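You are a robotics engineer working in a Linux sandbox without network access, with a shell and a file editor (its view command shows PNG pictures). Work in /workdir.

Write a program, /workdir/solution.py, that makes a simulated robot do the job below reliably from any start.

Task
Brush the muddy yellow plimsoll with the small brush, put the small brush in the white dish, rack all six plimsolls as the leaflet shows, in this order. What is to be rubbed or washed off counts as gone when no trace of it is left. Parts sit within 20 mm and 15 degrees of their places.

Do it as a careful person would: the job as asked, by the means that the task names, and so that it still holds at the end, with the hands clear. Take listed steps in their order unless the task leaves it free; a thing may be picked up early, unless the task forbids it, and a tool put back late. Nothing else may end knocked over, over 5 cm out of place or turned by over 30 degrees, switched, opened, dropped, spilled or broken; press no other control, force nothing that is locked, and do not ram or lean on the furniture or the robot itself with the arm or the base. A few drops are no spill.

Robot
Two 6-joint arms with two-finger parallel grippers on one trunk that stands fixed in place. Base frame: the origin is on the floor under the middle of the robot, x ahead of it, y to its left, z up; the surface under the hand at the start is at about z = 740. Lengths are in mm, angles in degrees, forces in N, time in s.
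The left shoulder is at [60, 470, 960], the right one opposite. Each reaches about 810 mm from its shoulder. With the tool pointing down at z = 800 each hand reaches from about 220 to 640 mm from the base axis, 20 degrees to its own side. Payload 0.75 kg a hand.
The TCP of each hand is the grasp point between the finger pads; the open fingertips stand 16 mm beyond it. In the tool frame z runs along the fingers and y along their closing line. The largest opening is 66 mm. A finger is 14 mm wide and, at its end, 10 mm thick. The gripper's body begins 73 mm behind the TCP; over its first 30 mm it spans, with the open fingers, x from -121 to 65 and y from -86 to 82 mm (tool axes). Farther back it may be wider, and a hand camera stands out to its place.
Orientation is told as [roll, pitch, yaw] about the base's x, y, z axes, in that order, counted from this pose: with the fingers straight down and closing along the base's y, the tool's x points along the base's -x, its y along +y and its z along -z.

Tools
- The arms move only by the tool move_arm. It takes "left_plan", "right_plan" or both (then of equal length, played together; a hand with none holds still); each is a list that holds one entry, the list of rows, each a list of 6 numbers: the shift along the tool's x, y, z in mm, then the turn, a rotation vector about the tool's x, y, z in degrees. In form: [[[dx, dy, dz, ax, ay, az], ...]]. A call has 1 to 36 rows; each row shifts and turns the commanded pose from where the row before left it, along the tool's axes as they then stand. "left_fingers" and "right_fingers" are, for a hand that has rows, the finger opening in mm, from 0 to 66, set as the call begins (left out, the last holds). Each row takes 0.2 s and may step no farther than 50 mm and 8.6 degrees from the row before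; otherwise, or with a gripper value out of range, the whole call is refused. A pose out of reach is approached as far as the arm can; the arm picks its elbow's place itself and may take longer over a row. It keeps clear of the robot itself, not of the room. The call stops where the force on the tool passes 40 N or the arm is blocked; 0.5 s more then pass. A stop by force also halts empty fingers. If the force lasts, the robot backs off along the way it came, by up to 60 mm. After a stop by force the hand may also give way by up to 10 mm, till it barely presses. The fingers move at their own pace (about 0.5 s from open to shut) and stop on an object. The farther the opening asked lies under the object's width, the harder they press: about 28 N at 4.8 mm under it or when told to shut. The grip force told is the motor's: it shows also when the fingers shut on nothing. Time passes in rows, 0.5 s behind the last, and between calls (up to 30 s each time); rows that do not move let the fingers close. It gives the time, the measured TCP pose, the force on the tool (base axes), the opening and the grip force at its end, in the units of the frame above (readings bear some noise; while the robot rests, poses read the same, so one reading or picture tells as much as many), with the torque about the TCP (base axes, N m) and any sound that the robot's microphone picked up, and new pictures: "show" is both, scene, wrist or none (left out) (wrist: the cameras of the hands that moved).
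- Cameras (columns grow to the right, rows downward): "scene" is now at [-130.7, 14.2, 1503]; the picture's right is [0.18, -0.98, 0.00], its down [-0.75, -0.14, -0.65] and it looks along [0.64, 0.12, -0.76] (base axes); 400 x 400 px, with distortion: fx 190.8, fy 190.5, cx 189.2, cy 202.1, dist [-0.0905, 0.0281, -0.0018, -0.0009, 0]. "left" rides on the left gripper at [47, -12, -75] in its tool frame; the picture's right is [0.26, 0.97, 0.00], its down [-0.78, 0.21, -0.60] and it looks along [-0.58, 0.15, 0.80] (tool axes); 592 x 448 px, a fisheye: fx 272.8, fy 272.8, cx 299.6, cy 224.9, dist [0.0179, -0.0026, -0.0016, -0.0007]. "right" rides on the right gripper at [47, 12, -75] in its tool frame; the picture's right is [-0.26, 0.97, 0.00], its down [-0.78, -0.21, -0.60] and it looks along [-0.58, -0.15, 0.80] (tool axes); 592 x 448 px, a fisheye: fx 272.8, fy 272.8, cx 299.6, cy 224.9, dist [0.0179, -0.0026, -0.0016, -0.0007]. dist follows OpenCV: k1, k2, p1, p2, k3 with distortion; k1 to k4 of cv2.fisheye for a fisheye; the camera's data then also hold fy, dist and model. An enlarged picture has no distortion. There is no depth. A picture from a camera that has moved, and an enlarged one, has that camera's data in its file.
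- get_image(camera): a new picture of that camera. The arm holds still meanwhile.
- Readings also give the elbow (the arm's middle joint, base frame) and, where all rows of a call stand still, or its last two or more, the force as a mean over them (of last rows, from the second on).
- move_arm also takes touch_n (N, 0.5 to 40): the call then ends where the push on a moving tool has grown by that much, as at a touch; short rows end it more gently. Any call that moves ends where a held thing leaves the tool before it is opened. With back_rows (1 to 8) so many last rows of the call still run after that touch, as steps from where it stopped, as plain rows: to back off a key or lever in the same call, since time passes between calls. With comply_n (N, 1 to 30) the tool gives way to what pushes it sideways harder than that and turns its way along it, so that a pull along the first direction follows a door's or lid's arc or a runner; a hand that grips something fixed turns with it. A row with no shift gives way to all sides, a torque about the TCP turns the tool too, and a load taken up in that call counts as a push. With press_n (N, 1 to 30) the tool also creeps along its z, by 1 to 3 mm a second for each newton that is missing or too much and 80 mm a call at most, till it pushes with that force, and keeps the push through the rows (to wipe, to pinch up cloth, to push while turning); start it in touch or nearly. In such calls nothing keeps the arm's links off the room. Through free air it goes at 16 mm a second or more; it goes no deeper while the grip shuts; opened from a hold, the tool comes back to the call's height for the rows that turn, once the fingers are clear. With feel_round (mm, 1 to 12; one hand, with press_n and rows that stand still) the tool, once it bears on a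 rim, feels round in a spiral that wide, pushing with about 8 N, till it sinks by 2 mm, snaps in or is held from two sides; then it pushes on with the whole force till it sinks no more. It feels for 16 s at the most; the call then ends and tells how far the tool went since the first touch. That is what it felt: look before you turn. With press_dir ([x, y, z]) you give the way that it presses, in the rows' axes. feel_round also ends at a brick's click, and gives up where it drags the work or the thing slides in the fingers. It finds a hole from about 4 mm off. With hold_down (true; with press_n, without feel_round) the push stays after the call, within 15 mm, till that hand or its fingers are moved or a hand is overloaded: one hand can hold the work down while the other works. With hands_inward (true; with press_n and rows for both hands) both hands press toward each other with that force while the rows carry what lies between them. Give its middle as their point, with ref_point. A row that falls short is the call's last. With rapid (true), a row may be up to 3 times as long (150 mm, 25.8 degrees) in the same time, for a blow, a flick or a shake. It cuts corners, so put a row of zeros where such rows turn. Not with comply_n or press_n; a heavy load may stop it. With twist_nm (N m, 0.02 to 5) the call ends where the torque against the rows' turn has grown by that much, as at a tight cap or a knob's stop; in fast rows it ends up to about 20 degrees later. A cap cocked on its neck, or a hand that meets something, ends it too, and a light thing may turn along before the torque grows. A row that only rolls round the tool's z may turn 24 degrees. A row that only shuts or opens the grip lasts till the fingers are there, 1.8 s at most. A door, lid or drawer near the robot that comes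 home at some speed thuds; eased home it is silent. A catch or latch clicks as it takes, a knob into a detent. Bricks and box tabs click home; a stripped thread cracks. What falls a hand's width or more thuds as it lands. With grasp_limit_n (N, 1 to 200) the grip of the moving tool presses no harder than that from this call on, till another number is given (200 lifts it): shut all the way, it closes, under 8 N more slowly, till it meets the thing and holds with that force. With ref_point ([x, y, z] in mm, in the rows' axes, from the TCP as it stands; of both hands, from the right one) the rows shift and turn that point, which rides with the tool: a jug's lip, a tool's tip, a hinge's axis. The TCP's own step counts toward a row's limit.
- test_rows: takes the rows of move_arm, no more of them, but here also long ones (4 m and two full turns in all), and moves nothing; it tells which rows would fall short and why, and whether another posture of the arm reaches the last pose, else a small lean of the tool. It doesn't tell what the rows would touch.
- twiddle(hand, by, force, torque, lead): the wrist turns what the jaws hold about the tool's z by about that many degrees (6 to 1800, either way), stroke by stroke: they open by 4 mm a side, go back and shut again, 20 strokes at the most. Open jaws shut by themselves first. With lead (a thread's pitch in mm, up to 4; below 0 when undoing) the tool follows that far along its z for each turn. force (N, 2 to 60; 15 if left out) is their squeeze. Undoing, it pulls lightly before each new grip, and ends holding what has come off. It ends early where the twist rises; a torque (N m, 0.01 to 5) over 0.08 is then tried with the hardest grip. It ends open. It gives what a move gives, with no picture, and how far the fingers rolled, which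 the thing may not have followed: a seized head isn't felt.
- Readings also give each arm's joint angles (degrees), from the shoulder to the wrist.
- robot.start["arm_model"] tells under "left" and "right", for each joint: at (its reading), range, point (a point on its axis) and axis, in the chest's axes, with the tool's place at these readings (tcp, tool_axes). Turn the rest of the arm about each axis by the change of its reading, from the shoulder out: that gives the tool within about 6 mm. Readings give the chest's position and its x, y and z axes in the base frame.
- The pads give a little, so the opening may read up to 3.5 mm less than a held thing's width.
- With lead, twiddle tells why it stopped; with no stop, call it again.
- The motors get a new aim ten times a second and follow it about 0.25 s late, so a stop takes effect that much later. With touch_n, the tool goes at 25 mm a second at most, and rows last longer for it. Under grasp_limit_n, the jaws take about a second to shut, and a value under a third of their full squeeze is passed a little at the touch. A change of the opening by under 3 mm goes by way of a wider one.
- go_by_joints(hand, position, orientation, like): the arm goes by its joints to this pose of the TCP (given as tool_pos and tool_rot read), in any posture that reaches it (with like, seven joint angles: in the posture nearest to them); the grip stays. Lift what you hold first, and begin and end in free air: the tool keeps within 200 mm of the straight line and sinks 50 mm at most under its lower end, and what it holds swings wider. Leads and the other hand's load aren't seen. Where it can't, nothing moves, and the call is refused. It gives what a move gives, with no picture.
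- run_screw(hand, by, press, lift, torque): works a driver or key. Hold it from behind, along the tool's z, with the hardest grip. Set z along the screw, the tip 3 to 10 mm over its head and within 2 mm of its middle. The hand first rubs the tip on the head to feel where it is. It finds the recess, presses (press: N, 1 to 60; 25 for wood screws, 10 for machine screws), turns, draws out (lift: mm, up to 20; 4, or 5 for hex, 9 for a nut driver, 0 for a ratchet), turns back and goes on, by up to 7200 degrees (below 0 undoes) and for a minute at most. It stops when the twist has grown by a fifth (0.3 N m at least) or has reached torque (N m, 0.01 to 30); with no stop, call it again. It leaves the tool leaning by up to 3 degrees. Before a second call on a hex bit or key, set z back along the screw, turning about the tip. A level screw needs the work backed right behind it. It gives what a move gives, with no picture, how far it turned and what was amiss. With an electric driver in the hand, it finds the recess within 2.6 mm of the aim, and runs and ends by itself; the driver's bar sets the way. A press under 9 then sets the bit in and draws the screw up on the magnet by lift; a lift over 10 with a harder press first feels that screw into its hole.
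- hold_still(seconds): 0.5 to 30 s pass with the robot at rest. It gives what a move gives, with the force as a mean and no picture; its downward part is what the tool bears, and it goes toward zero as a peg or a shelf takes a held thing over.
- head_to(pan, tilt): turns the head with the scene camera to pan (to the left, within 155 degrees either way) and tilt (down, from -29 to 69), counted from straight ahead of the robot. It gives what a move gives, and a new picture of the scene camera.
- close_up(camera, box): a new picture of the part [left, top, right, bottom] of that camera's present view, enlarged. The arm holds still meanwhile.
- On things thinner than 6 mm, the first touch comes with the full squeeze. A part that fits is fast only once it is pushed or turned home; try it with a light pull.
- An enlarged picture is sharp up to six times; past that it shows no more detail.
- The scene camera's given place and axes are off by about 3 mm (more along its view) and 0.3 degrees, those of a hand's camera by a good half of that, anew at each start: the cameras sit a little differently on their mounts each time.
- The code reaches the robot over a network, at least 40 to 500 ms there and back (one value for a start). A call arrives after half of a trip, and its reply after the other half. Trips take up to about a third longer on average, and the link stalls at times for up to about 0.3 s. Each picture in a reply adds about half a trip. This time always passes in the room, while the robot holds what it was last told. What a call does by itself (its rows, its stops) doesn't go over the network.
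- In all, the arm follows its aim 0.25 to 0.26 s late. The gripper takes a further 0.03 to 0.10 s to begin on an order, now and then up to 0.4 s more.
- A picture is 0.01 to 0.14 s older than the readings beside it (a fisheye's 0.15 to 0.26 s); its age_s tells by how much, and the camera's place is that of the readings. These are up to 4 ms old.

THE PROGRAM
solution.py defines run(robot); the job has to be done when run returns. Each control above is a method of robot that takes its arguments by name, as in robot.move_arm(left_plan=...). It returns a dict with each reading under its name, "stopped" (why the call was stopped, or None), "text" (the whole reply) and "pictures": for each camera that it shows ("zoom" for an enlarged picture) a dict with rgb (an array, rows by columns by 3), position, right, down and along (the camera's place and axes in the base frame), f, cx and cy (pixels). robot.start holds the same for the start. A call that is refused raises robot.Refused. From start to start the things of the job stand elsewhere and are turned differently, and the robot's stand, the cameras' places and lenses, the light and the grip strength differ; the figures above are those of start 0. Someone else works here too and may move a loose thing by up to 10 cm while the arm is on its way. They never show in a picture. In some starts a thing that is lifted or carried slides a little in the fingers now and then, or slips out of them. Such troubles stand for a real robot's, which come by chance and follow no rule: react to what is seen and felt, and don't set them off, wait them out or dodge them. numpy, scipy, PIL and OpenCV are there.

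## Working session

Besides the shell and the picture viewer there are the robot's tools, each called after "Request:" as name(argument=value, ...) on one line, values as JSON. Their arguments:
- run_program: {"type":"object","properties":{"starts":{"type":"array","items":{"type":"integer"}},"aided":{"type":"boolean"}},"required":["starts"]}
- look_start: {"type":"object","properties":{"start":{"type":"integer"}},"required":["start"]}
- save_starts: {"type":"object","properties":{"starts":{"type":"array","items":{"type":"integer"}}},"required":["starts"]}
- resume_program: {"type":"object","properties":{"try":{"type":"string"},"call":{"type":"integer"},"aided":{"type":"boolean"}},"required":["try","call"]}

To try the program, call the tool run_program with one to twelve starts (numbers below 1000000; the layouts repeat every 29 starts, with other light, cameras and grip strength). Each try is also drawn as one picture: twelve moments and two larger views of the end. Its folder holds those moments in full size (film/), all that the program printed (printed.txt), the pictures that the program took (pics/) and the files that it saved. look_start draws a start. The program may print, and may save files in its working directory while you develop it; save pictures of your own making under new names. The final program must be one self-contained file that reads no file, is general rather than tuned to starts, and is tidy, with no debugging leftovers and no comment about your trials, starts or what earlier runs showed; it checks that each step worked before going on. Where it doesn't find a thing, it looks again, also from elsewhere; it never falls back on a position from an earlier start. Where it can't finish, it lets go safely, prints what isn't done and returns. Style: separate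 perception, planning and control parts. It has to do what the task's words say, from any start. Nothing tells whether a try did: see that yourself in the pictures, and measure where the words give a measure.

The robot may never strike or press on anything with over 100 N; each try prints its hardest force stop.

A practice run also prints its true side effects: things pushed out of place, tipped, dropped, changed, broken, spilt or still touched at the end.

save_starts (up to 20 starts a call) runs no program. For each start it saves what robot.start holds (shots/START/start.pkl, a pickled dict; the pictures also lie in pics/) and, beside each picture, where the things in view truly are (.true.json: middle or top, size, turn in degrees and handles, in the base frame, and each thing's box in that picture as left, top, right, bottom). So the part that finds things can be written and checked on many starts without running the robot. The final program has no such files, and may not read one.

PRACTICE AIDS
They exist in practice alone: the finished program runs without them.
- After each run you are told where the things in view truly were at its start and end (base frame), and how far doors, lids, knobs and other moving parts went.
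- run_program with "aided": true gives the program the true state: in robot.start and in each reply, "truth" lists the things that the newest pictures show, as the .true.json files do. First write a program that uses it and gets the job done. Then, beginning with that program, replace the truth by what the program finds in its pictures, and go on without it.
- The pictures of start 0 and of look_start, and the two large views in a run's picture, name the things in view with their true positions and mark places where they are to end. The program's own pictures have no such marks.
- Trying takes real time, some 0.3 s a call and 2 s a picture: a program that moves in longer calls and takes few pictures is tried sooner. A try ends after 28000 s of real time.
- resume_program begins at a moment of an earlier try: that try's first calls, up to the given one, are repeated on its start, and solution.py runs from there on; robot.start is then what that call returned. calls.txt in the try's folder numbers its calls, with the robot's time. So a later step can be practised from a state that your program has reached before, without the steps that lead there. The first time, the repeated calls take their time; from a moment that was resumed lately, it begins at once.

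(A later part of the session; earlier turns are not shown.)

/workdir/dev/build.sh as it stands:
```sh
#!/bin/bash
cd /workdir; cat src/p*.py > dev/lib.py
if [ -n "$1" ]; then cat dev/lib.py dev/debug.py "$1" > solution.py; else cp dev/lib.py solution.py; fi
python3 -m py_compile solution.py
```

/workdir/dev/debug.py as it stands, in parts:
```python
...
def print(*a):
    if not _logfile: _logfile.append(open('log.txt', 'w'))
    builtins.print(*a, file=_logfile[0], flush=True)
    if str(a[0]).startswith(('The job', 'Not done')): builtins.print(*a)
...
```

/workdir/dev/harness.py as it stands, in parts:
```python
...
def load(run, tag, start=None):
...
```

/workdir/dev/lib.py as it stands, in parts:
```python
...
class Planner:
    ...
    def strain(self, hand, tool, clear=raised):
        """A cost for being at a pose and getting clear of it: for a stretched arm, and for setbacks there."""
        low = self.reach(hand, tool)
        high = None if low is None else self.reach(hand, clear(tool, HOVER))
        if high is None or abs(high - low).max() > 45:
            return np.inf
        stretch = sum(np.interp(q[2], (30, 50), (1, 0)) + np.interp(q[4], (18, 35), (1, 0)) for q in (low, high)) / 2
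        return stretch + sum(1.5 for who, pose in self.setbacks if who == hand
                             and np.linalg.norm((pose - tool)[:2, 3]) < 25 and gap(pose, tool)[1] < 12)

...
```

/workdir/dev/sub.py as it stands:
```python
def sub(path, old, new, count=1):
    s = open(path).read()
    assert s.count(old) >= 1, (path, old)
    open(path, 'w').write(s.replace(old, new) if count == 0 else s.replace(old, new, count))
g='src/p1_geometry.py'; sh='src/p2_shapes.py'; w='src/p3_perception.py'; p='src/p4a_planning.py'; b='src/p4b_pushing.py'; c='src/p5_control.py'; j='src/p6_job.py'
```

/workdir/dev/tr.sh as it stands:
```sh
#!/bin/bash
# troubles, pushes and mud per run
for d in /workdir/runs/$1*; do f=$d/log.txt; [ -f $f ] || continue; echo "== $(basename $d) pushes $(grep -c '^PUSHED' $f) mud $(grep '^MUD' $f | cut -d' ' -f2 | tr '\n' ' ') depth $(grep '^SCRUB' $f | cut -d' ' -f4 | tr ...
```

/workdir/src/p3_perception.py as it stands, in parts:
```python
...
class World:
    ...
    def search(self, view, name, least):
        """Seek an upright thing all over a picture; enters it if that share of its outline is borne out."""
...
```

```bash
cd /workdir; python3 - <<'EOF'
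import pickle,glob
s=pickle.load(open(sorted(glob.glob('shots/*/start.pkl'))[0],'rb'))
print(s['arm_model']['left']['range'])
EOF
cut -c1-220 /tmp/t12.txt | head -12
```

```text
[[-175.0, 175.0], [-104.0, 70.0], [0.0, 0.0], [2.0, 178.0], [-175.0, 175.0], [-105.0, 126.0], [-175.0, 175.0]]
0 PUSH(b,inf) (358,151,0,-169)STOP-[2s] b:r2.2 x0 c0 b-90 n40 b:r4.7@(325,-50,0,0) b:r0.6 rrp:l0.2 lrp:r5.1@(350,-75,0,-23) lrp:l1.7 ryp:l0.5 lyp:l0.5 lbp:l1.0 rbp:l6.3@(300,0,0,-112) rbp:l3.2
1 (363,146,0,-177)STOP-[3s] b:r10.0@(375,-175,0,-158)[5s] b:r1.7 x0 c0 b-90 n24 b:r4.6@(500,-125,0,23) b:r0.3 rrp:l0.2 lrp:r5.1@(350,-75,0,-45) lrp:l1.7 lyp:l0.2 ryp:l0.9 lbp:l0.9 rbp:l6.4@(350,-25,0,112) rbp:r3.1
2 (348,166,0,173)STOP(325,150,0,-135)[3s] lyp:l0.5 b:r1.1 x0 c0 b-90 n32 b:r0.0 rrp:l0.2 lrp:r5.3@(350,-75,0,-23) lrp:l1.9 ryp:l2.0 lyp:l0.5 lbp:l1.1 rbp:l6.4@(350,-25,0,-45) rbp:r3.3
3 CLEAR PUSH(b,inf) PUSH(b,inf) PUSH(b,inf) PUSH(b,6) PULL(b,inf) (305,187,0,-178)STOP(300,0,0,-135)[13s] lyp:l0.0 b:r2.2 x-15 c-12 b-90 n12 b:r0.0 rrp:l0.4 lrp:r5.8@(300,100,0,23)[7s] lrp:l1.4 ryp:l0.3 lyp:l0.5 lbp:r3.2
4 (345,183,0,177)STOP(350,175,0,-158)[12s] lyp:l0.4 b:r12.6@(300,-150,0,90)[14s] b:l2.0 x15 c12 b90 n22 b:l5.4@(300,-150,0,90)[126s] b:r0.0 rrp:l0.2 lrp:l1.7 lyp:l0.3 ryp:l0.5 lbp:l0.9 rbp:l3.3
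5 PUSH(b,7) (376,149,0,178)STOP-[7s] b:r3.0 x0 c0 b-90 n34 b:r4.7@(525,-125,0,23)[6s] b:r0.3 rrp:l0.2 lrp:r4.6@(325,-50,0,-45)[4s] lrp:l1.4 PUSH(ryp,inf) CLEAR PUSH(ryp,inf) PUSH(ryp,inf) PUSH(ryp,inf) PUSH(ryp,inf) PUSH
6 PUSH(b,inf) PUSH(b,inf) (313,158,0,174)STOP(300,175,0,-135)[18s] lyp:l0.4 b:r2.0 x0 c0 b90 n26 b:r0.0 rrp:l0.4 lrp:l1.4 ryp:l0.7 lyp:l0.5 lbp:l0.2 rbp:l2.0
7 PUSH(b,inf) (382,115,0,158)STOP(350,100,0,-180)[3s] lyp:l0.4 b:r1.0 x0 c0 b-90 n34 b:r0.0 rrp:l0.3 lrp:r6.1@(300,-150,0,-90) lrp:l2.4 ryp:l0.5 lyp:l0.5 lbp:l1.2 rbp:l6.4@(350,-25,0,-45)[4s] rbp:r3.3
8 CLEAR PUSH(b,inf) PUSH(b,inf) PUSH(b,inf) PUSH(b,inf) (422,4,0,-165)STOP-[3s] PUSH(b,inf) FAIL PUSH(b,inf) FAIL rrp:l0.4 lrp:r5.8@(400,-100,0,-23) lrp:l2.3 lyp:r4.7@(375,0,0,-135) lyp:l1.1 ryp:l8.1@(400,25,0,-90)[5s] r
9 (369,118,0,175)STOP-[3s] b:r6.2 x-15 c-12 b-90 n38 b:r4.7@(550,-125,0,23) b:r0.3 rrp:l0.3 lrp:r5.4@(325,-100,0,-23) lrp:l1.9 ryp:l0.5 lyp:l0.5 lbp:l1.5 rbp:l4.1
10 PUSH(b,inf) (369,136,0,-170)STOP-[4s] b:r1.8 x0 c0 b-90 n44 b:r4.7@(575,-150,0,90)[3s] b:r0.7 rrp:l0.6 lrp:r5.4@(325,-100,0,-45)[4s] lrp:l1.9 lyp:l0.2 ryp:l0.5 lbp:l1.7 rbp:l3.6
11 (311,79,0,-179)STOP(325,100,0,-112)[16s] lyp:l0.5 b:r9.1[11s] x40 c24 b90 n42 b:r0.0 rrp:l0.4 lrp:r6.6@(325,-150,0,-45)[6s] lrp:l2.8 lyp:l0.4 ryp:l0.6 lbp:l1.8 rbp:l5.0@(275,0,0,-135)[5s] rbp:r1.7
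```

```bash
cd /workdir; cat > /tmp/e.py <<'EOF'
exec(open('dev/sub.py').read())
sub(p, '''        """A cost for being at a pose and getting clear of it: for a stretched arm, and for setbacks there."""
''', '''        """A cost for being at a pose and getting clear of it: for joints near their ends, and for setbacks there."""
''')
sub(p, '''        stretch = sum(np.interp(q[2], (30, 50), (1, 0)) + np.interp(q[4], (18, 35), (1, 0)) for q in (low, high)) / 2
''', '''        stretch = sum(np.interp(q[2], (30, 50), (1, 0)) + np.interp(q[4], (18, 35), (1, 0))
                      + np.interp(abs(q[5]), (160, 170), (0, 2)) for q in (low, high)) / 2
''')
EOF
python3 /tmp/e.py; ./dev/build.sh dev/e0.py
```

```text
(no output)
```

Request:
run_program(starts=[109,110,111,112,113,114,115,130,136,92], aided=true)

```text
start 109: the program ran to its end; ended at 893 s after 304 calls; force stops 0; side effects: none; picture: runs/040_start109/film.png
truly, at the start (base frame, mm): small brush middle [583.0, -119.0, 756.0], turned 20.0 degrees; muddy yellow plimsoll middle [347.0, 159.0, 763.0], turned -180.0 degrees; dish top [527.0, -259.0, 744.0], turned -114.0 degrees; left red plimsoll middle [345.0, -135.0, 763.0], turned -11.0 degrees; right red plimsoll middle [350.0, 419.0, 763.0], turned -169.0 degrees; right yellow plimsoll middle [344.0, 276.0, 763.0], turned -147.0 degrees; left blue plimsoll middle [378.0, 2.0, 763.0], turned -171.0 degrees; right blue plimsoll middle [375.0, 562.0, 763.0], turned 13.0 degrees; white dish middle [527.0, -259.0, 748.0], turned -114.0 degrees
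truly, at the end (base frame, mm): small brush middle [526.0, -258.0, 760.0], turned -25.0 degrees; muddy yellow plimsoll middle [534.0, 236.0, 825.0], turned 1.0 degrees; dish top [527.0, -259.0, 744.0], turned -114.0 degrees; left red plimsoll middle [535.0, 402.0, 825.0], turned 0.0 degrees; right red plimsoll middle [535.0, 328.0, 825.0], turned 0.0 degrees; right yellow plimsoll middle [533.0, 163.0, 825.0], turned 0.0 degrees; left blue plimsoll middle [533.0, 72.0, 825.0], turned -1.0 degrees; right blue plimsoll middle [529.0, 3.0, 825.0], turned 3.0 degrees
The job is done.

start 110: the program ran to its end; ended at 704 s after 262 calls; force stops 0; side effects: none; picture: runs/040_start110/film.png
truly, at the start (base frame, mm): small brush middle [538.0, -258.0, 756.0], turned 14.0 degrees; muddy yellow plimsoll middle [309.0, -47.0, 763.0], turned -178.0 degrees; dish top [462.0, -396.0, 744.0], turned -102.0 degrees; left red plimsoll middle [310.0, -251.0, 763.0], turned 11.0 degrees; right red plimsoll middle [288.0, 229.0, 763.0], turned -157.0 degrees; right yellow plimsoll middle [328.0, 89.0, 763.0], turned -173.0 degrees; left blue plimsoll middle [293.0, -160.0, 763.0], turned -180.0 degrees; right blue plimsoll middle [410.0, 386.0, 763.0], turned -11.0 degrees; white dish middle [462.0, -396.0, 748.0], turned -102.0 degrees
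truly, at the end (base frame, mm): small brush middle [462.0, -396.0, 760.0], turned 168.0 degrees; muddy yellow plimsoll middle [482.0, 86.0, 825.0], turned 0.0 degrees; dish top [462.0, -396.0, 744.0], turned -102.0 degrees; left red plimsoll middle [482.0, 253.0, 825.0], turned 0.0 degrees; right red plimsoll middle [485.0, 180.0, 825.0], turned 0.0 degrees; right yellow plimsoll middle [485.0, 14.0, 825.0], turned 0.0 degrees; left blue plimsoll middle [484.0, -79.0, 825.0], turned -1.0 degrees; right blue plimsoll middle [484.0, -151.0, 825.0], turned 0.0 degrees; white dish middle [462.0, -396.0, 748.0], turned -102.0 degrees
The job is done.

start 111: the program ran to its end; ended at 607 s after 201 calls; force stops 0; side effects: none; picture: runs/040_start111/film.png
truly, at the start (base frame, mm): small brush middle [555.0, -108.0, 756.0], turned -15.0 degrees; muddy yellow plimsoll middle [369.0, 109.0, 763.0], turned -180.0 degrees; dish top [622.0, -227.0, 744.0], turned -104.0 degrees; left red plimsoll middle [373.0, -75.0, 763.0], turned 0.0 degrees; right red plimsoll middle [350.0, 382.0, 763.0], turned -160.0 degrees; right yellow plimsoll middle [364.0, 227.0, 763.0], turned -168.0 degrees; left blue plimsoll middle [352.0, 21.0, 763.0], turned -169.0 degrees; right blue plimsoll middle [377.0, 525.0, 763.0], turned -27.0 degrees; white dish middle [622.0, -227.0, 748.0], turned -104.0 degrees; plimsoll leaflet middle [707.0, 238.0, 873.0], turned -82.0 degrees
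truly, at the end (base frame, mm): small brush middle [620.0, -226.0, 760.0], turned -15.0 degrees; muddy yellow plimsoll middle [534.0, 238.0, 825.0], turned 0.0 degrees; dish top [622.0, -227.0, 744.0], turned -104.0 degrees; left red plimsoll middle [531.0, 399.0, 825.0], turned -3.0 degrees; right red plimsoll middle [533.0, 331.0, 825.0], turned 0.0 degrees; right yellow plimsoll middle [534.0, 165.0, 825.0], turned 0.0 degrees; left blue plimsoll middle [531.0, 71.0, 825.0], turned 0.0 degrees; right blue plimsoll middle [529.0, -5.0, 825.0], turned 0.0 degrees
The job is done.

start 112: the program ran to its end; ended at 861 s after 281 calls; force stops 0; side effects: none; picture: runs/040_start112/film.png
truly, at the start (base frame, mm): small brush middle [496.0, -137.0, 756.0], turned -15.0 degrees; muddy yellow plimsoll middle [320.0, 102.0, 763.0], turned 158.0 degrees; dish top [492.0, -280.0, 744.0], turned -72.0 degrees; left red plimsoll middle [311.0, -162.0, 763.0], turned -12.0 degrees; right red plimsoll middle [284.0, 325.0, 763.0], turned -161.0 degrees; right yellow plimsoll middle [286.0, 210.0, 763.0], turned -174.0 degrees; left blue plimsoll middle [327.0, -4.0, 763.0], turned 172.0 degrees; right blue plimsoll middle [322.0, 467.0, 763.0], turned 16.0 degrees; white dish middle [492.0, -280.0, 748.0], turned -72.0 degrees
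truly, at the end (base frame, mm): small brush middle [491.0, -280.0, 760.0], turned -163.0 degrees; muddy yellow plimsoll middle [484.0, 189.0, 825.0], turned 0.0 degrees; dish top [492.0, -280.0, 744.0], turned -72.0 degrees; left red plimsoll middle [483.0, 351.0, 825.0], turned 1.0 degrees; right red plimsoll middle [486.0, 279.0, 825.0], turned 0.0 degrees; right yellow plimsoll middle [483.0, 114.0, 825.0], turned 0.0 degrees; left blue plimsoll middle [483.0, 25.0, 825.0], turned -1.0 degrees; right blue plimsoll middle [484.0, -51.0, 825.0], turned 0.0 degrees
The job is done.

start 113: the program ran to its end; ended at 1142 s after 423 calls; force stops 0; side effects: none; picture: runs/040_start113/film.png
truly, at the start (base frame, mm): small brush middle [527.0, -133.0, 756.0], turned -39.0 degrees; muddy yellow plimsoll middle [351.0, 128.0, 763.0], turned 168.0 degrees; dish top [468.0, -257.0, 744.0], turned -81.0 degrees; left red plimsoll middle [343.0, -152.0, 763.0], turned 1.0 degrees; right red plimsoll middle [376.0, 367.0, 763.0], turned -174.0 degrees; right yellow plimsoll middle [352.0, 253.0, 763.0], turned 176.0 degrees; left blue plimsoll middle [339.0, -18.0, 763.0], turned 162.0 degrees; right blue plimsoll middle [407.0, 528.0, 763.0], turned -6.0 degrees; white dish middle [468.0, -257.0, 748.0], turned -81.0 degrees; plimsoll leaflet middle [738.0, 63.0, 873.0], turned -81.0 degrees
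truly, at the end (base frame, mm): small brush middle [468.0, -258.0, 760.0], turned 7.0 degrees; muddy yellow plimsoll middle [533.0, 236.0, 825.0], turned 0.0 degrees; dish top [468.0, -257.0, 744.0], turned -81.0 degrees; left red plimsoll middle [532.0, 401.0, 825.0], turned -2.0 degrees; right red plimsoll middle [533.0, 328.0, 825.0], turned 0.0 degrees; right yellow plimsoll middle [535.0, 165.0, 825.0], turned 0.0 degrees; left blue plimsoll middle [535.0, 72.0, 825.0], turned 0.0 degrees; right blue plimsoll middle [532.0, 0.0, 825.0], turned 1.0 degrees
The job is done.

start 114: the program ran to its end; ended at 739 s after 285 calls; force stops 0; side effects: none; picture: runs/040_start114/film.png
truly, at the start (base frame, mm): small brush middle [503.0, -110.0, 756.0], turned 12.0 degrees; muddy yellow plimsoll middle [377.0, 122.0, 763.0], turned 164.0 degrees; dish top [569.0, -264.0, 744.0], turned -65.0 degrees; left red plimsoll middle [334.0, -144.0, 763.0], turned 15.0 degrees; right red plimsoll middle [338.0, 432.0, 763.0], turned 179.0 degrees; right yellow plimsoll middle [358.0, 265.0, 763.0], turned -169.0 degrees; left blue plimsoll middle [341.0, -15.0, 763.0], turned -166.0 degrees; right blue plimsoll middle [440.0, 552.0, 763.0], turned -5.0 degrees; white dish middle [569.0, -264.0, 748.0], turned -65.0 degrees; plimsoll leaflet middle [765.0, 173.0, 873.0], turned -95.0 degrees
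truly, at the end (base frame, mm): small brush middle [570.0, -266.0, 760.0], turned -155.0 degrees; muddy yellow plimsoll middle [534.0, 237.0, 825.0], turned 0.0 degrees; dish top [569.0, -264.0, 744.0], turned -65.0 degrees; left red plimsoll middle [532.0, 399.0, 825.0], turned -2.0 degrees; right red plimsoll middle [533.0, 328.0, 825.0], turned 1.0 degrees; right yellow plimsoll middle [532.0, 164.0, 825.0], turned 0.0 degrees; left blue plimsoll middle [532.0, 71.0, 825.0], turned 0.0 degrees; right blue plimsoll middle [532.0, -2.0, 825.0], turned 1.0 degrees
The job is done.

start 115: the program ran to its end; ended at 930 s after 276 calls; force stops 0; side effects: none; picture: runs/040_start115/film.png
truly, at the start (base frame, mm): small brush middle [529.0, -108.0, 756.0], turned 1.0 degrees; muddy yellow plimsoll middle [337.0, 113.0, 763.0], turned 175.0 degrees; dish top [549.0, -263.0, 744.0], turned -95.0 degrees; left red plimsoll middle [348.0, -116.0, 763.0], turned 23.0 degrees; right red plimsoll middle [335.0, 423.0, 763.0], turned -178.0 degrees; right yellow plimsoll middle [335.0, 209.0, 763.0], turned -175.0 degrees; left blue plimsoll middle [372.0, 18.0, 763.0], turned -173.0 degrees; right blue plimsoll middle [478.0, 502.0, 763.0], turned 0.0 degrees; white dish middle [549.0, -263.0, 748.0], turned -95.0 degrees; plimsoll leaflet middle [677.0, 226.0, 873.0], turned -88.0 degrees
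truly, at the end (base frame, mm): small brush middle [548.0, -264.0, 760.0], turned -6.0 degrees; muddy yellow plimsoll middle [534.0, 237.0, 825.0], turned 0.0 degrees; dish top [549.0, -263.0, 744.0], turned -95.0 degrees; left red plimsoll middle [533.0, 401.0, 825.0], turned 0.0 degrees; right red plimsoll middle [534.0, 328.0, 825.0], turned 0.0 degrees; right yellow plimsoll middle [534.0, 164.0, 825.0], turned 0.0 degrees; left blue plimsoll middle [535.0, 71.0, 825.0], turned 0.0 degrees; right blue plimsoll middle [535.0, -2.0, 825.0], turned 0.0 degrees
The job is done.

start 130: the program ran to its end; ended at 602 s after 228 calls; force stops 0; side effects: none; picture: runs/040_start130/film.png
truly, at the start (base frame, mm): small brush middle [580.0, -142.0, 756.0], turned 1.0 degrees; muddy yellow plimsoll middle [371.0, 149.0, 763.0], turned -153.0 degrees; dish top [625.0, -245.0, 744.0], turned -81.0 degrees; left red plimsoll middle [341.0, -76.0, 763.0], turned 8.0 degrees; right red plimsoll middle [344.0, 387.0, 763.0], turned -171.0 degrees; right yellow plimsoll middle [374.0, 278.0, 763.0], turned -160.0 degrees; left blue plimsoll middle [342.0, 13.0, 763.0], turned -175.0 degrees; right blue plimsoll middle [380.0, 564.0, 763.0], turned 22.0 degrees; white dish middle [625.0, -245.0, 748.0], turned -81.0 degrees
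truly, at the end (base frame, mm): small brush middle [626.0, -247.0, 760.0], turned 8.0 degrees; muddy yellow plimsoll middle [534.0, 239.0, 825.0], turned 0.0 degrees; dish top [625.0, -245.0, 744.0], turned -81.0 degrees; left red plimsoll middle [534.0, 402.0, 825.0], turned 0.0 degrees; right red plimsoll middle [534.0, 330.0, 825.0], turned 0.0 degrees; right yellow plimsoll middle [533.0, 167.0, 825.0], turned -1.0 degrees; left blue plimsoll middle [534.0, 71.0, 825.0], turned 0.0 degrees; right blue plimsoll middle [533.0, 0.0, 825.0], turned 1.0 degrees
The job is done.

start 136: the program ran to its end; ended at 735 s after 270 calls; force stops 0; side effects: none; picture: runs/040_start136/film.png
truly, at the start (base frame, mm): small brush middle [603.0, -97.0, 756.0], turned -4.0 degrees; muddy yellow plimsoll middle [334.0, 157.0, 763.0], turned 175.0 degrees; dish top [553.0, -259.0, 744.0], turned -103.0 degrees; left red plimsoll middle [341.0, -159.0, 763.0], turned -26.0 degrees; right red plimsoll middle [357.0, 366.0, 763.0], turned -176.0 degrees; right yellow plimsoll middle [366.0, 262.0, 763.0], turned -178.0 degrees; left blue plimsoll middle [378.0, 55.0, 763.0], turned 160.0 degrees; right blue plimsoll middle [365.0, 545.0, 763.0], turned 26.0 degrees; plimsoll leaflet middle [797.0, 202.0, 873.0], turned -93.0 degrees; white dish middle [553.0, -259.0, 748.0], turned -103.0 degrees
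truly, at the end (base frame, mm): small brush middle [551.0, -256.0, 760.0], turned -13.0 degrees; muddy yellow plimsoll middle [534.0, 237.0, 825.0], turned 0.0 degrees; dish top [553.0, -259.0, 744.0], turned -103.0 degrees; left red plimsoll middle [532.0, 403.0, 825.0], turned 0.0 degrees; right red plimsoll middle [532.0, 329.0, 825.0], turned 0.0 degrees; right yellow plimsoll middle [532.0, 164.0, 825.0], turned 0.0 degrees; left blue plimsoll middle [533.0, 72.0, 825.0], turned 0.0 degrees; right blue plimsoll middle [534.0, 1.0, 825.0], turned 0.0 degrees
The job is done.

start 92: the program ran to its end; ended at 4306 s after 1462 calls; force stops 2, the hardest at 40 N; side effects: none; picture: runs/040_start92/film.png
truly, at the start (base frame, mm): small brush middle [487.0, -112.0, 756.0], turned -8.0 degrees; muddy yellow plimsoll middle [376.0, 149.0, 763.0], turned 178.0 degrees; dish top [574.0, -268.0, 744.0], turned -69.0 degrees; left red plimsoll middle [336.0, -80.0, 763.0], turned 13.0 degrees; right red plimsoll middle [367.0, 401.0, 763.0], turned -176.0 degrees; right yellow plimsoll middle [493.0, 248.0, 763.0], turned 173.0 degrees; left blue plimsoll middle [368.0, 40.0, 763.0], turned 167.0 degrees; right blue plimsoll middle [401.0, 539.0, 763.0], turned 22.0 degrees
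truly, at the end (base frame, mm): small brush middle [574.0, -272.0, 760.0], turned 20.0 degrees; muddy yellow plimsoll middle [327.0, -50.0, 763.0], turned -46.0 degrees; dish top [574.0, -268.0, 744.0], turned -69.0 degrees; left red plimsoll middle [533.0, 401.0, 825.0], turned 0.0 degrees; right red plimsoll middle [535.0, 328.0, 825.0], turned 0.0 degrees; right yellow plimsoll middle [485.0, 230.0, 763.0], turned 129.0 degrees; left blue plimsoll middle [368.0, 40.0, 763.0], turned 167.0 degrees; right blue plimsoll middle [401.0, 539.0, 763.0], turned 22.0 degrees
Not done: rack the yellow plimsolls; rack the blue plimsolls; see that all is in its place
```

```bash
cd /workdir; dev/tr.sh 040 | cut -c1-150; grep -E "^(PUSH|PLACED|LEG)" runs/040_start92/log.txt | sed -n '14,50p' | cut -c1-175
```

```text
== 040_start109 pushes 0 mud 3.04 0.14 3.04 1.78 1.41 1.11 0.50 0.54  depth 3.5 3.5 3.5 3.5 3.5 
STOP (350,100,-0 y-180 t0) [3s]
trouble: not where it was: the brush
FALLEN 13 brush ('(501,-136,-0 y21 t0)', array([0., 1.])) [14.7s]
== 040_start110 pushes 0 mud 2.87 0.12 2.97 1.77 0.28 0.33  depth 3.5 2.5 2.5 
STOP (325,-25,0 y-90 t0) [16s]
trouble: the right red plimsoll lies otherwise than was thought
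== 040_start111 pushes 1 mud 2.95 0.12 3.03 1.65 0.16 0.16  depth 3.5 3.5 3.5 
== 040_start112 pushes 1 mud 3.04 0.27 2.91 1.93 1.61 1.31 0.29 0.20  depth 3.5 3.5 3.5 3.5 3.5 
STOP (325,125,0 y-135 t0) [7s]
== 040_start113 pushes 2 mud 3.19 0.11 3.00 2.68 2.62 2.29 2.29 2.27 2.28 2.32 2.41 2.28 1.89 1.86 1.53 1.29 1.32 1.33 0.25 0.25  depth 3.5 3.5 5.0 5.
STOP (325,125,0 y-112 t0) [5s]
== 040_start114 pushes 1 mud 3.19 0.11 3.14 2.35 1.41 0.17 0.14  depth 3.5 3.5 3.5 3.5 
trouble: not where it was: the right red plimsoll
FALLEN 14 rrp ('(339,370,0 y-168 t0)', array([0., 1.])) [14.5s]
trouble: the right hand can't reach that far
== 040_start115 pushes 2 mud 2.98 0.09 2.98 1.25 0.28 0.38  depth 3.5 3.5 3.5 
STOP (325,125,0 y-158 t0) [7s]
trouble: the left yellow plimsoll lies otherwise than was thought
== 040_start130 pushes 0 mud 2.90 0.11 2.97 1.81 0.39 0.39  depth 3.5 3.5 3.5 
== 040_start136 pushes 1 mud 3.07 0.10 3.08 2.31 1.34 1.34 0.22 0.18  depth 3.5 3.5 3.5 5.0 5.0 
STOP (325,-50,0 y-23 t0) [10s]
== 040_start92 pushes 114 mud 2.87 0.12 2.89 1.74 1.72 0.13 0.15  depth 3.5 3.5 5.0 5.0 
trouble: no way was found to move the right yellow plimsoll
trouble: the left arm stopped: stopped in row 5 (left hand): the force on the tool passed its limit at 40 N (the readings are from
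trouble: the left arm stopped: stopped in row 7 (left hand): the force on the tool passed its limit at 40 N (the readings are from
trouble: no way was found to move the right yellow plimsoll
trouble: no way was found to move the right yellow plimsoll
trouble: no way was found to move the right yellow plimsoll
trouble: no way was found to move the right yellow plimsoll
Not done: rack the yellow plimsolls; rack the blue plimsolls; see that all is in its place
PUSH left open 52 [569.2 285.1 772.9] -> [569.5 231.1 773. ] axis [ 0.   0.3 -1. ] from (489,249,-0 y172 t0) expect (477,223,-1 y151 t0) prospect 171 [5s]
PUSHED to (486,236,0 y149 t0)
PUSH left open 52 [569.2 261.1 772.9] -> [569.4 228.1 773. ] axis [ 0.   0.3 -1. ] from (486,236,0 y149 t0) expect (479,228,-1 y142 t0) prospect 165 [4s]
PUSHED to (486,235,0 y146 t0)
PUSH left open 52 [569.2 255.1 772.9] -> [569.4 228.1 772.9] axis [ 0.   0.3 -1. ] from (486,235,0 y146 t0) expect (480,228,-1 y141 t0) prospect 165 [3s]
PUSHED to (485,234,0 y145 t0)
PUSH left open 52 [569.3 247.1 770.9] -> [569.5 193.1 770.9] axis [ 0. -0. -1.] from (485,234,0 y145 t0) expect (473,223,-1 y132 t0) prospect 158 [3s]
PUSHED to (483,226,0 y128 t0)
PUSH left open 0 [425.2 302.4 772.3] -> [420.6 291.3 772.3] axis [ 0.2  0.3 -0.9] from (483,226,0 y128 t0) expect (483,222,-1 y131 t0) prospect 168 [4s]
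PLACED lyp [-0.8 -0.4  1.   0.  -0.2 -0.4]
PUSH left open 16 [513.5 274.8 772.4] -> [513.6 247.8 772.4] axis [ 0.   0.3 -1. ] from (482,226,0 y129 t0) expect (473,216,-1 y130 t0) prospect 120 [3s]
PUSHED to (483,227,-0 y129 t0)
PUSH left open 16 [513.5 280.8 772.4] -> [513.6 247.8 772.4] axis [ 0.   0.3 -1. ] from (483,227,-0 y129 t0) expect (473,216,-1 y130 t0) prospect 120 [4s]
PUSHED to (482,227,-0 y129 t0)
PUSH left open 16 [513.5 274.8 772.4] -> [513.7 247.8 772.4] axis [ 0.   0.3 -1. ] from (482,227,-0 y129 t0) expect (473,217,-1 y130 t0) prospect 120 [3s]
PUSHED to (482,226,-0 y129 t0)
PUSH left open 16 [513.6 274.9 772.4] -> [513.7 247.9 772.4] axis [ 0.   0.3 -1. ] from (482,226,-0 y129 t0) expect (474,217,-1 y130 t0) prospect 120 [3s]
PUSHED to (482,226,-0 y129 t0)
PUSH left open 16 [513.6 274.9 772.4] -> [513.8 247.9 772.4] axis [ 0.   0.3 -1. ] from (482,226,-0 y129 t0) expect (473,217,-1 y130 t0) prospect 120 [3s]
PUSHED to (482,226,-0 y129 t0)
PUSH left open 16 [513.7 274.9 772.4] -> [513.8 247.9 772.4] axis [ 0.   0.3 -1. ] from (482,226,-0 y129 t0) expect (473,216,-1 y130 t0) prospect 120 [4s]
PUSHED to (481,226,-0 y129 t0)
PUSH left open 16 [513.7 274.9 772.4] -> [513.8 247.9 772.4] axis [ 0.   0.3 -1. ] from (481,226,-0 y129 t0) expect (474,217,-1 y130 t0) prospect 120 [4s]
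PUSHED to (481,226,-0 y129 t0)
PUSH left open 16 [513.7 274.9 772.4] -> [513.8 247.9 772.4] axis [ 0.   0.3 -1. ] from (481,226,-0 y129 t0) expect (474,217,-1 y130 t0) prospect 120 [3s]
PUSHED to (481,225,-0 y129 t0)
PUSH left open 0 [427.6 302.5 772.1] -> [423.1 291.4 772.1] axis [ 0.3  0.3 -0.9] from (481,225,-0 y129 t0) expect (481,222,-1 y131 t0) prospect 130 [4s]
PUSHED to (481,225,0 y129 t0)
PUSH left open 52 [401.7 296.4 770.1] -> [397.1 285.3 770.1] axis [ 0.3  0.3 -0.9] from (481,225,0 y129 t0) expect (481,222,-1 y131 t0) prospect 129 [4s]
PUSHED to (482,225,0 y128 t0)
PUSH left open 0 [429.6 302.6 772.1] -> [425.1 291.5 772. ] axis [ 0.3  0.3 -0.9] from (482,225,0 y128 t0) expect (482,221,-1 y130 t0) prospect 130 [4s]
PUSHED to (481,225,0 y129 t0)
PUSH left open 16 [419.7 294.5 772.9] -> [415.1 283.4 772.8] axis [ 0.3  0.  -1. ] from (481,225,0 y129 t0) expect (481,222,-1 y131 t0) prospect 130 [3s]
PUSHED to (482,224,0 y128 t0)
PUSH left open 16 [421.6 298.5 772.9] -> [417.1 287.4 772.8] axis [ 0.3  0.  -1. ] from (482,224,0 y128 t0) expect (483,220,-1 y131 t0) prospect 131 [3s]
PUSHED to (482,225,0 y128 t0)
PUSH left open 16 [513.7 272.9 772.3] -> [513.9 245.9 772.3] axis [ 0.   0.3 -1. ] from (482,225,0 y128 t0) expect (473,215,-1 y129 t0) prospect 120 [3s]
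```

View /workdir/runs/040_start92/film.png

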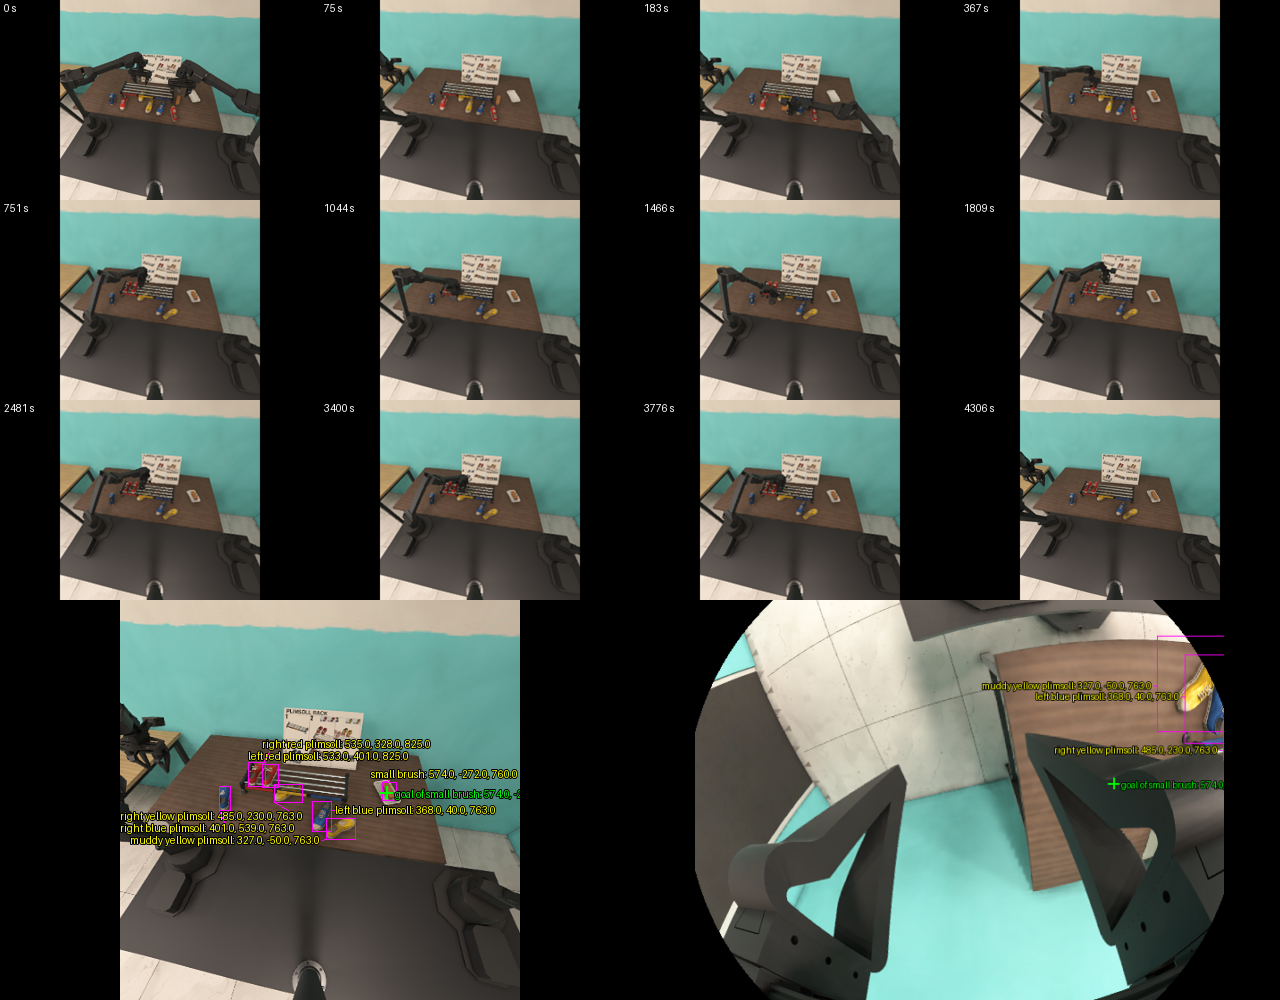

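```bash
cd /workdir; awk '/^SCRUB/{s=$0; n=0; f=""} /^  #/{n++; if(n>=4&&n<=6){match($0,/F \[[^]]*\]/); f=f" "substr($0,RSTART+2,RLENGTH-2)}} /^     miss/{match($0,/miss \[[^]]*\]/); if(n>=3&&n<=5) f=f" m"substr($0,RSTART+5,RLENGTH-5)} /^MUD/{print substr(s,7,48), f, $2, $6,$7}' runs/040_start113/log.txt | cut -c1-220 | sed -n '4,21p'; grep -E "^LEG brush" runs/040_start113/log.txt; grep -E "obs.*grip" runs/040_start113/log.txt | grep -n brush | sed -n '8,60p' | awk 'NR%8==0' | cut -c1-150
```

```text
right depth 3.5 bearing 90 contact 0.0 hold -0  m[ 2.6 -1.5 -0.9] [-0.3, 0.0, 1.7] m[1.8 3.1 2.8] [3.3, 8.4, -2.9] m[3.6 0.8 3. ] [0.6, 1.8, -5.4] 2.68 (326,125,0 y-113
right depth 3.5 bearing 90 contact 0.0 hold 0  m[2.4 1.8 3.3] [-1.6, -5.0, 2.3] m[ 1.  -0.3 -0.7] [1.6, 2.1, 6.3] m[1.3 0.8 1.6] [4.5, 9.8, -2.0] 2.62 (326,125,0 y-113
right depth 5.0 bearing 90 contact 0.0 hold -0  m[-0.  -0.8  0.4] [-2.8, -6.3, 4.7] m[-0.2 -0.7  2.4] [2.7, 5.6, -4.1] m[ 3.4 -0.2  3.3] [1.1, 1.8, -5.6] 2.29 (327,127,0 y-113
right depth 5.0 bearing 90 contact 0.0 hold 0  m[3.  0.5 2.6] [0.1, 2.0, 0.5] m[-0.1 -0.6 -3.5] [-1.1, -3.2, 6.4] m[0.  0.8 2.6] [3.0, 5.3, -3.2] 2.29 (327,128,0 y-114
right depth 6.5 bearing 90 contact 0.0 hold -0  m[ 1.3 -1.2 -0.7] [1.2, 2.3, 8.5] m[1.7 0.8 3.9] [-0.6, -0.6, 8.9] m[4.7 0.7 4. ] [0.9, 1.7, -6.7] 2.27 (328,129,0 y-114
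right depth 8.0 bearing 90 contact 0.0 hold 0  m[ 1.8 -2.  -3.5] [6.1, 13.2, -4.6] m[ 1.1 -0.6 -0.9] [0.7, 0.7, 9.1] m[2.  0.5 5.5] [-5.5, -11.1, 7.9] 2.28 (329,131,0 y-114
right depth 9.5 bearing 90 contact 0.0 hold 0  m[ 4.  -1.7 -1.5] [2.1, 4.9, -4.8] m[ 1.1 -1.4 -1.4] [-1.0, -2.2, 7.6] m[0.9 1.  6.1] [-3.1, -5.1, 8.5] 2.32 (331,134,0 y-115
right depth 11.0 bearing 90 contact 0.0 hold 1  m[ 2.1 -3.8 -4.3] [2.5, 2.6, -5.4] m[1.8 0.7 0.6] [-2.0, -4.3, 9.6] m[1.3 0.6 7.7] [-0.6, -1.4, 9.1] 2.41 (333,137,0 y-115
right depth 11 bearing 90 contact 0.0 hold 1  m[ 3.7 -2.6 -3.4] [-5.3, -10.8, 0.3] m[ 3.9 -0.2  1.6] [-0.1, 0.6, 12.9] m[3.9 1.4 8. ] [1.6, 2.2, 9.9] 2.28 (334,139,0 y-115
right depth 11 bearing 90 contact 0.0 hold 0  m[-2.4  0.5  0.8] [-7.1, -13.4, 12.1] m[-0.2  1.5  7.8] [-2.4, 0.9, 10.0] m[-7.2  5.9  7.2] [1.2, 3.1, -5.7] 1.89 (336,141,0 y-115
right depth 11 bearing 90 contact 0.0 hold -0  m[1.1 0.5 0.9] [-0.3, 0.9, 11.4] m[1.  2.7 8. ] [1.0, 1.4, 10.6] m[1.4 3.4 8.1] [3.3, 5.8, -4.8] 1.86 (337,143,0 y-115
right depth 11 bearing 90 contact 0.0 hold -0  m[0.6 0.9 1.3] [-3.1, -7.5, 11.4] m[0.4 0.7 7.9] [4.8, 15.8, 1.1] m[-5.6  5.   7.9] [1.8, 3.9, -5.7] 1.53 (338,145,0 y-115
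right depth 11 bearing 90 contact 0.0 hold 0  m[ 0.3  0.  -0.4] [0.4, 0.3, 11.0] m[2.7 2.2 8.5] [-0.1, 4.2, -0.4] m[-4.4  4.4  8.3] [0.5, 1.9, -5.3] 1.29 (340,147,0 y-115
right depth 11 bearing 90 contact 0.0 hold -0  m[ 1.2 -1.1 -1.7] [-0.2, -1.8, 12.3] m[2.6 1.8 8.2] [-1.3, 2.5, 1.0] [0.6, 4.4, -0.4] 1.32 (341,150,0 y-116
right depth 11 bearing 90 contact 0.0 hold 0  m[-0.8 -0.2 -2.5] [-2.6, -5.1, 12.2] m[0.8 0.9 8.1] [-1.6, -1.1, -1.2] [0.7, 0.4, -2.1] 1.33 (343,154,0 y-117
right depth 11 bearing 90 contact 0.0 hold 0  m[-1.   0.5 -0.4] [-0.1, 1.1, 10.6] m[0.  2.  8.1] [5.2, 17.8, 0.7] m[-8.7  6.4  7.6] [0.8, 2.9, -4.9] 0.25 (344,156,0 y-118
right depth 11 bearing 90 contact 0.0 hold -0  m[-1.4  0.3 -0.9] [2.1, 6.8, 12.7] m[1.5 2.6 7.7] [5.9, 15.3, -1.8] m[-4.9  5.   7.1] [0.6, 0.3, -5.4] 0.25 (346,161,0 y-119
LEG brush from (529,-125,0 y-38 t0) right cost 0.3 final True to (306,77,30 y-22 t11) grasp x 0 axis [-0.  0. -1.] [0s]
LEG brush from (261,-9,100 y-28 t12) right cost 0.0 final True to (471,-251,4 y9 t0) grasp x -0 axis [ 0.1  0.  -1. ] [0s]
18:  obs 38 right lyp:63/72 brush:11/11 grip [-0.1  0.4 -5.1 -0.3  1.9  0.8]
26:  obs 46 right rack:78/80 rrp:36/55 lyp:68/102 ryp:48/56 lbp:14/18 rbp:39/39 brush:54/54 grip [-0.5  0.1 -4.9 -0.9  1.4  0.8]
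34:  obs 54 right rack:79/81 rrp:29/40 lyp:18/28 ryp:41/42 lbp:40/40 rbp:13/13 brush:56/56 grip [-0.1  0.1 -7.7 -0.7  1.3  0.9]
43:  obs 63 right rack:87/89 rrp:30/41 lyp:15/27 ryp:40/40 lbp:40/40 rbp:11/11 brush:56/57 grip [ -0.1   0.3 -10.5  -0.5   1.5   1. ]
55:  obs 75 right rack:94/95 rrp:30/41 lyp:14/37 ryp:38/39 lbp:34/34 brush:57/57 grip [ -0.2   0.4 -11.   -0.2   1.8   0.9]
71:  obs 107 left rack:58/63 leaflet:3/11 dish:29/29 rrp:22/22 brush:73/80 ryp:17/47 grip [-0.5 -0.  -0.6 -0.1  0.3  0.5]
```

```bash
cd /workdir; cat > dev/t53.py <<'EOF'
import glob,re,numpy as np
rows=[]
for f in sorted(glob.glob('/workdir/runs/0[34]*/log.txt')):
    L=open(f).read().splitlines();mud=None;cur=None
    for i,l in enumerate(L):
        if l.startswith('SCRUB'): cur=dict(d=float(l.split()[3]),hand=l.split()[1],c=float(l.split()[7]),m=[],f=f.split('/')[3])
        elif cur is not None and l.startswith('  #'): rowsn=int(l.split()[4])
        elif cur is not None and l.startswith('     miss'): cur['m'].append((rowsn,[float(x) for x in re.search(r'\[(.*?)\]',l).group(1).split()]))
        elif l.startswith('MUD') and 'lyp' in l:
            new=float(l.split()[1]);yaw=float(re.search(r' y(-?\d+)',l).group(1))
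            if cur and mud and mud>1:
                ms=cur['m'];k=[j for j,(n,m) in enumerate(ms) if 20<=n<=26 and j>1 and ms[j-1][0]<10]
                if k: rows.append((cur['d'],ms[k[0]-1][1][2],ms[k[0]][1][2],mud-max(new,0.7),cur['hand']=='left',yaw,cur['c']))
            mud=new;cur=None
R=np.array(rows);print(len(R))
for name,col,bins in (('depth',0,[0,3,4,5.5,7,10,12]),('touch miss',1,[-9,-1,0,1,2,3,5,12]),('end miss',2,[-9,0,1,2,3,4,6,12]),('yaw',5,[-181,-170,-145,-125,-100,-60,0,181]),('contact',6,[-30,-5,5,30])):
    print(name,' | '.join(f'{a}..{b}: n{(m:=(R[:,col]>=a)&(R[:,col]<b)).sum()} {R[m,3].mean() if m.any() else 0:.2f} stall {(R[m,3]<.15).mean() if m.any() else 0:.2f}' for a,b in zip(bins,bins[1:])))
EOF
python3 dev/t53.py
```

```text
1
depth 0..3: n0 0.00 stall 0.00 | 3..4: n0 0.00 stall 0.00 | 4..5.5: n0 0.00 stall 0.00 | 5.5..7: n0 0.00 stall 0.00 | 7..10: n0 0.00 stall 0.00 | 10..12: n1 0.03 stall 1.00
touch miss -9..-1: n0 0.00 stall 0.00 | -1..0: n0 0.00 stall 0.00 | 0..1: n0 0.00 stall 0.00 | 1..2: n0 0.00 stall 0.00 | 2..3: n0 0.00 stall 0.00 | 3..5: n0 0.00 stall 0.00 | 5..12: n1 0.03 stall 1.00
end miss -9..0: n0 0.00 stall 0.00 | 0..1: n0 0.00 stall 0.00 | 1..2: n0 0.00 stall 0.00 | 2..3: n0 0.00 stall 0.00 | 3..4: n0 0.00 stall 0.00 | 4..6: n0 0.00 stall 0.00 | 6..12: n1 0.03 stall 1.00
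yaw -181..-170: n0 0.00 stall 0.00 | -170..-145: n0 0.00 stall 0.00 | -145..-125: n0 0.00 stall 0.00 | -125..-100: n1 0.03 stall 1.00 | -100..-60: n0 0.00 stall 0.00 | -60..0: n0 0.00 stall 0.00 | 0..181: n0 0.00 stall 0.00
contact -30..-5: n0 0.00 stall 0.00 | -5..5: n1 0.03 stall 1.00 | 5..30: n0 0.00 stall 0.00
```

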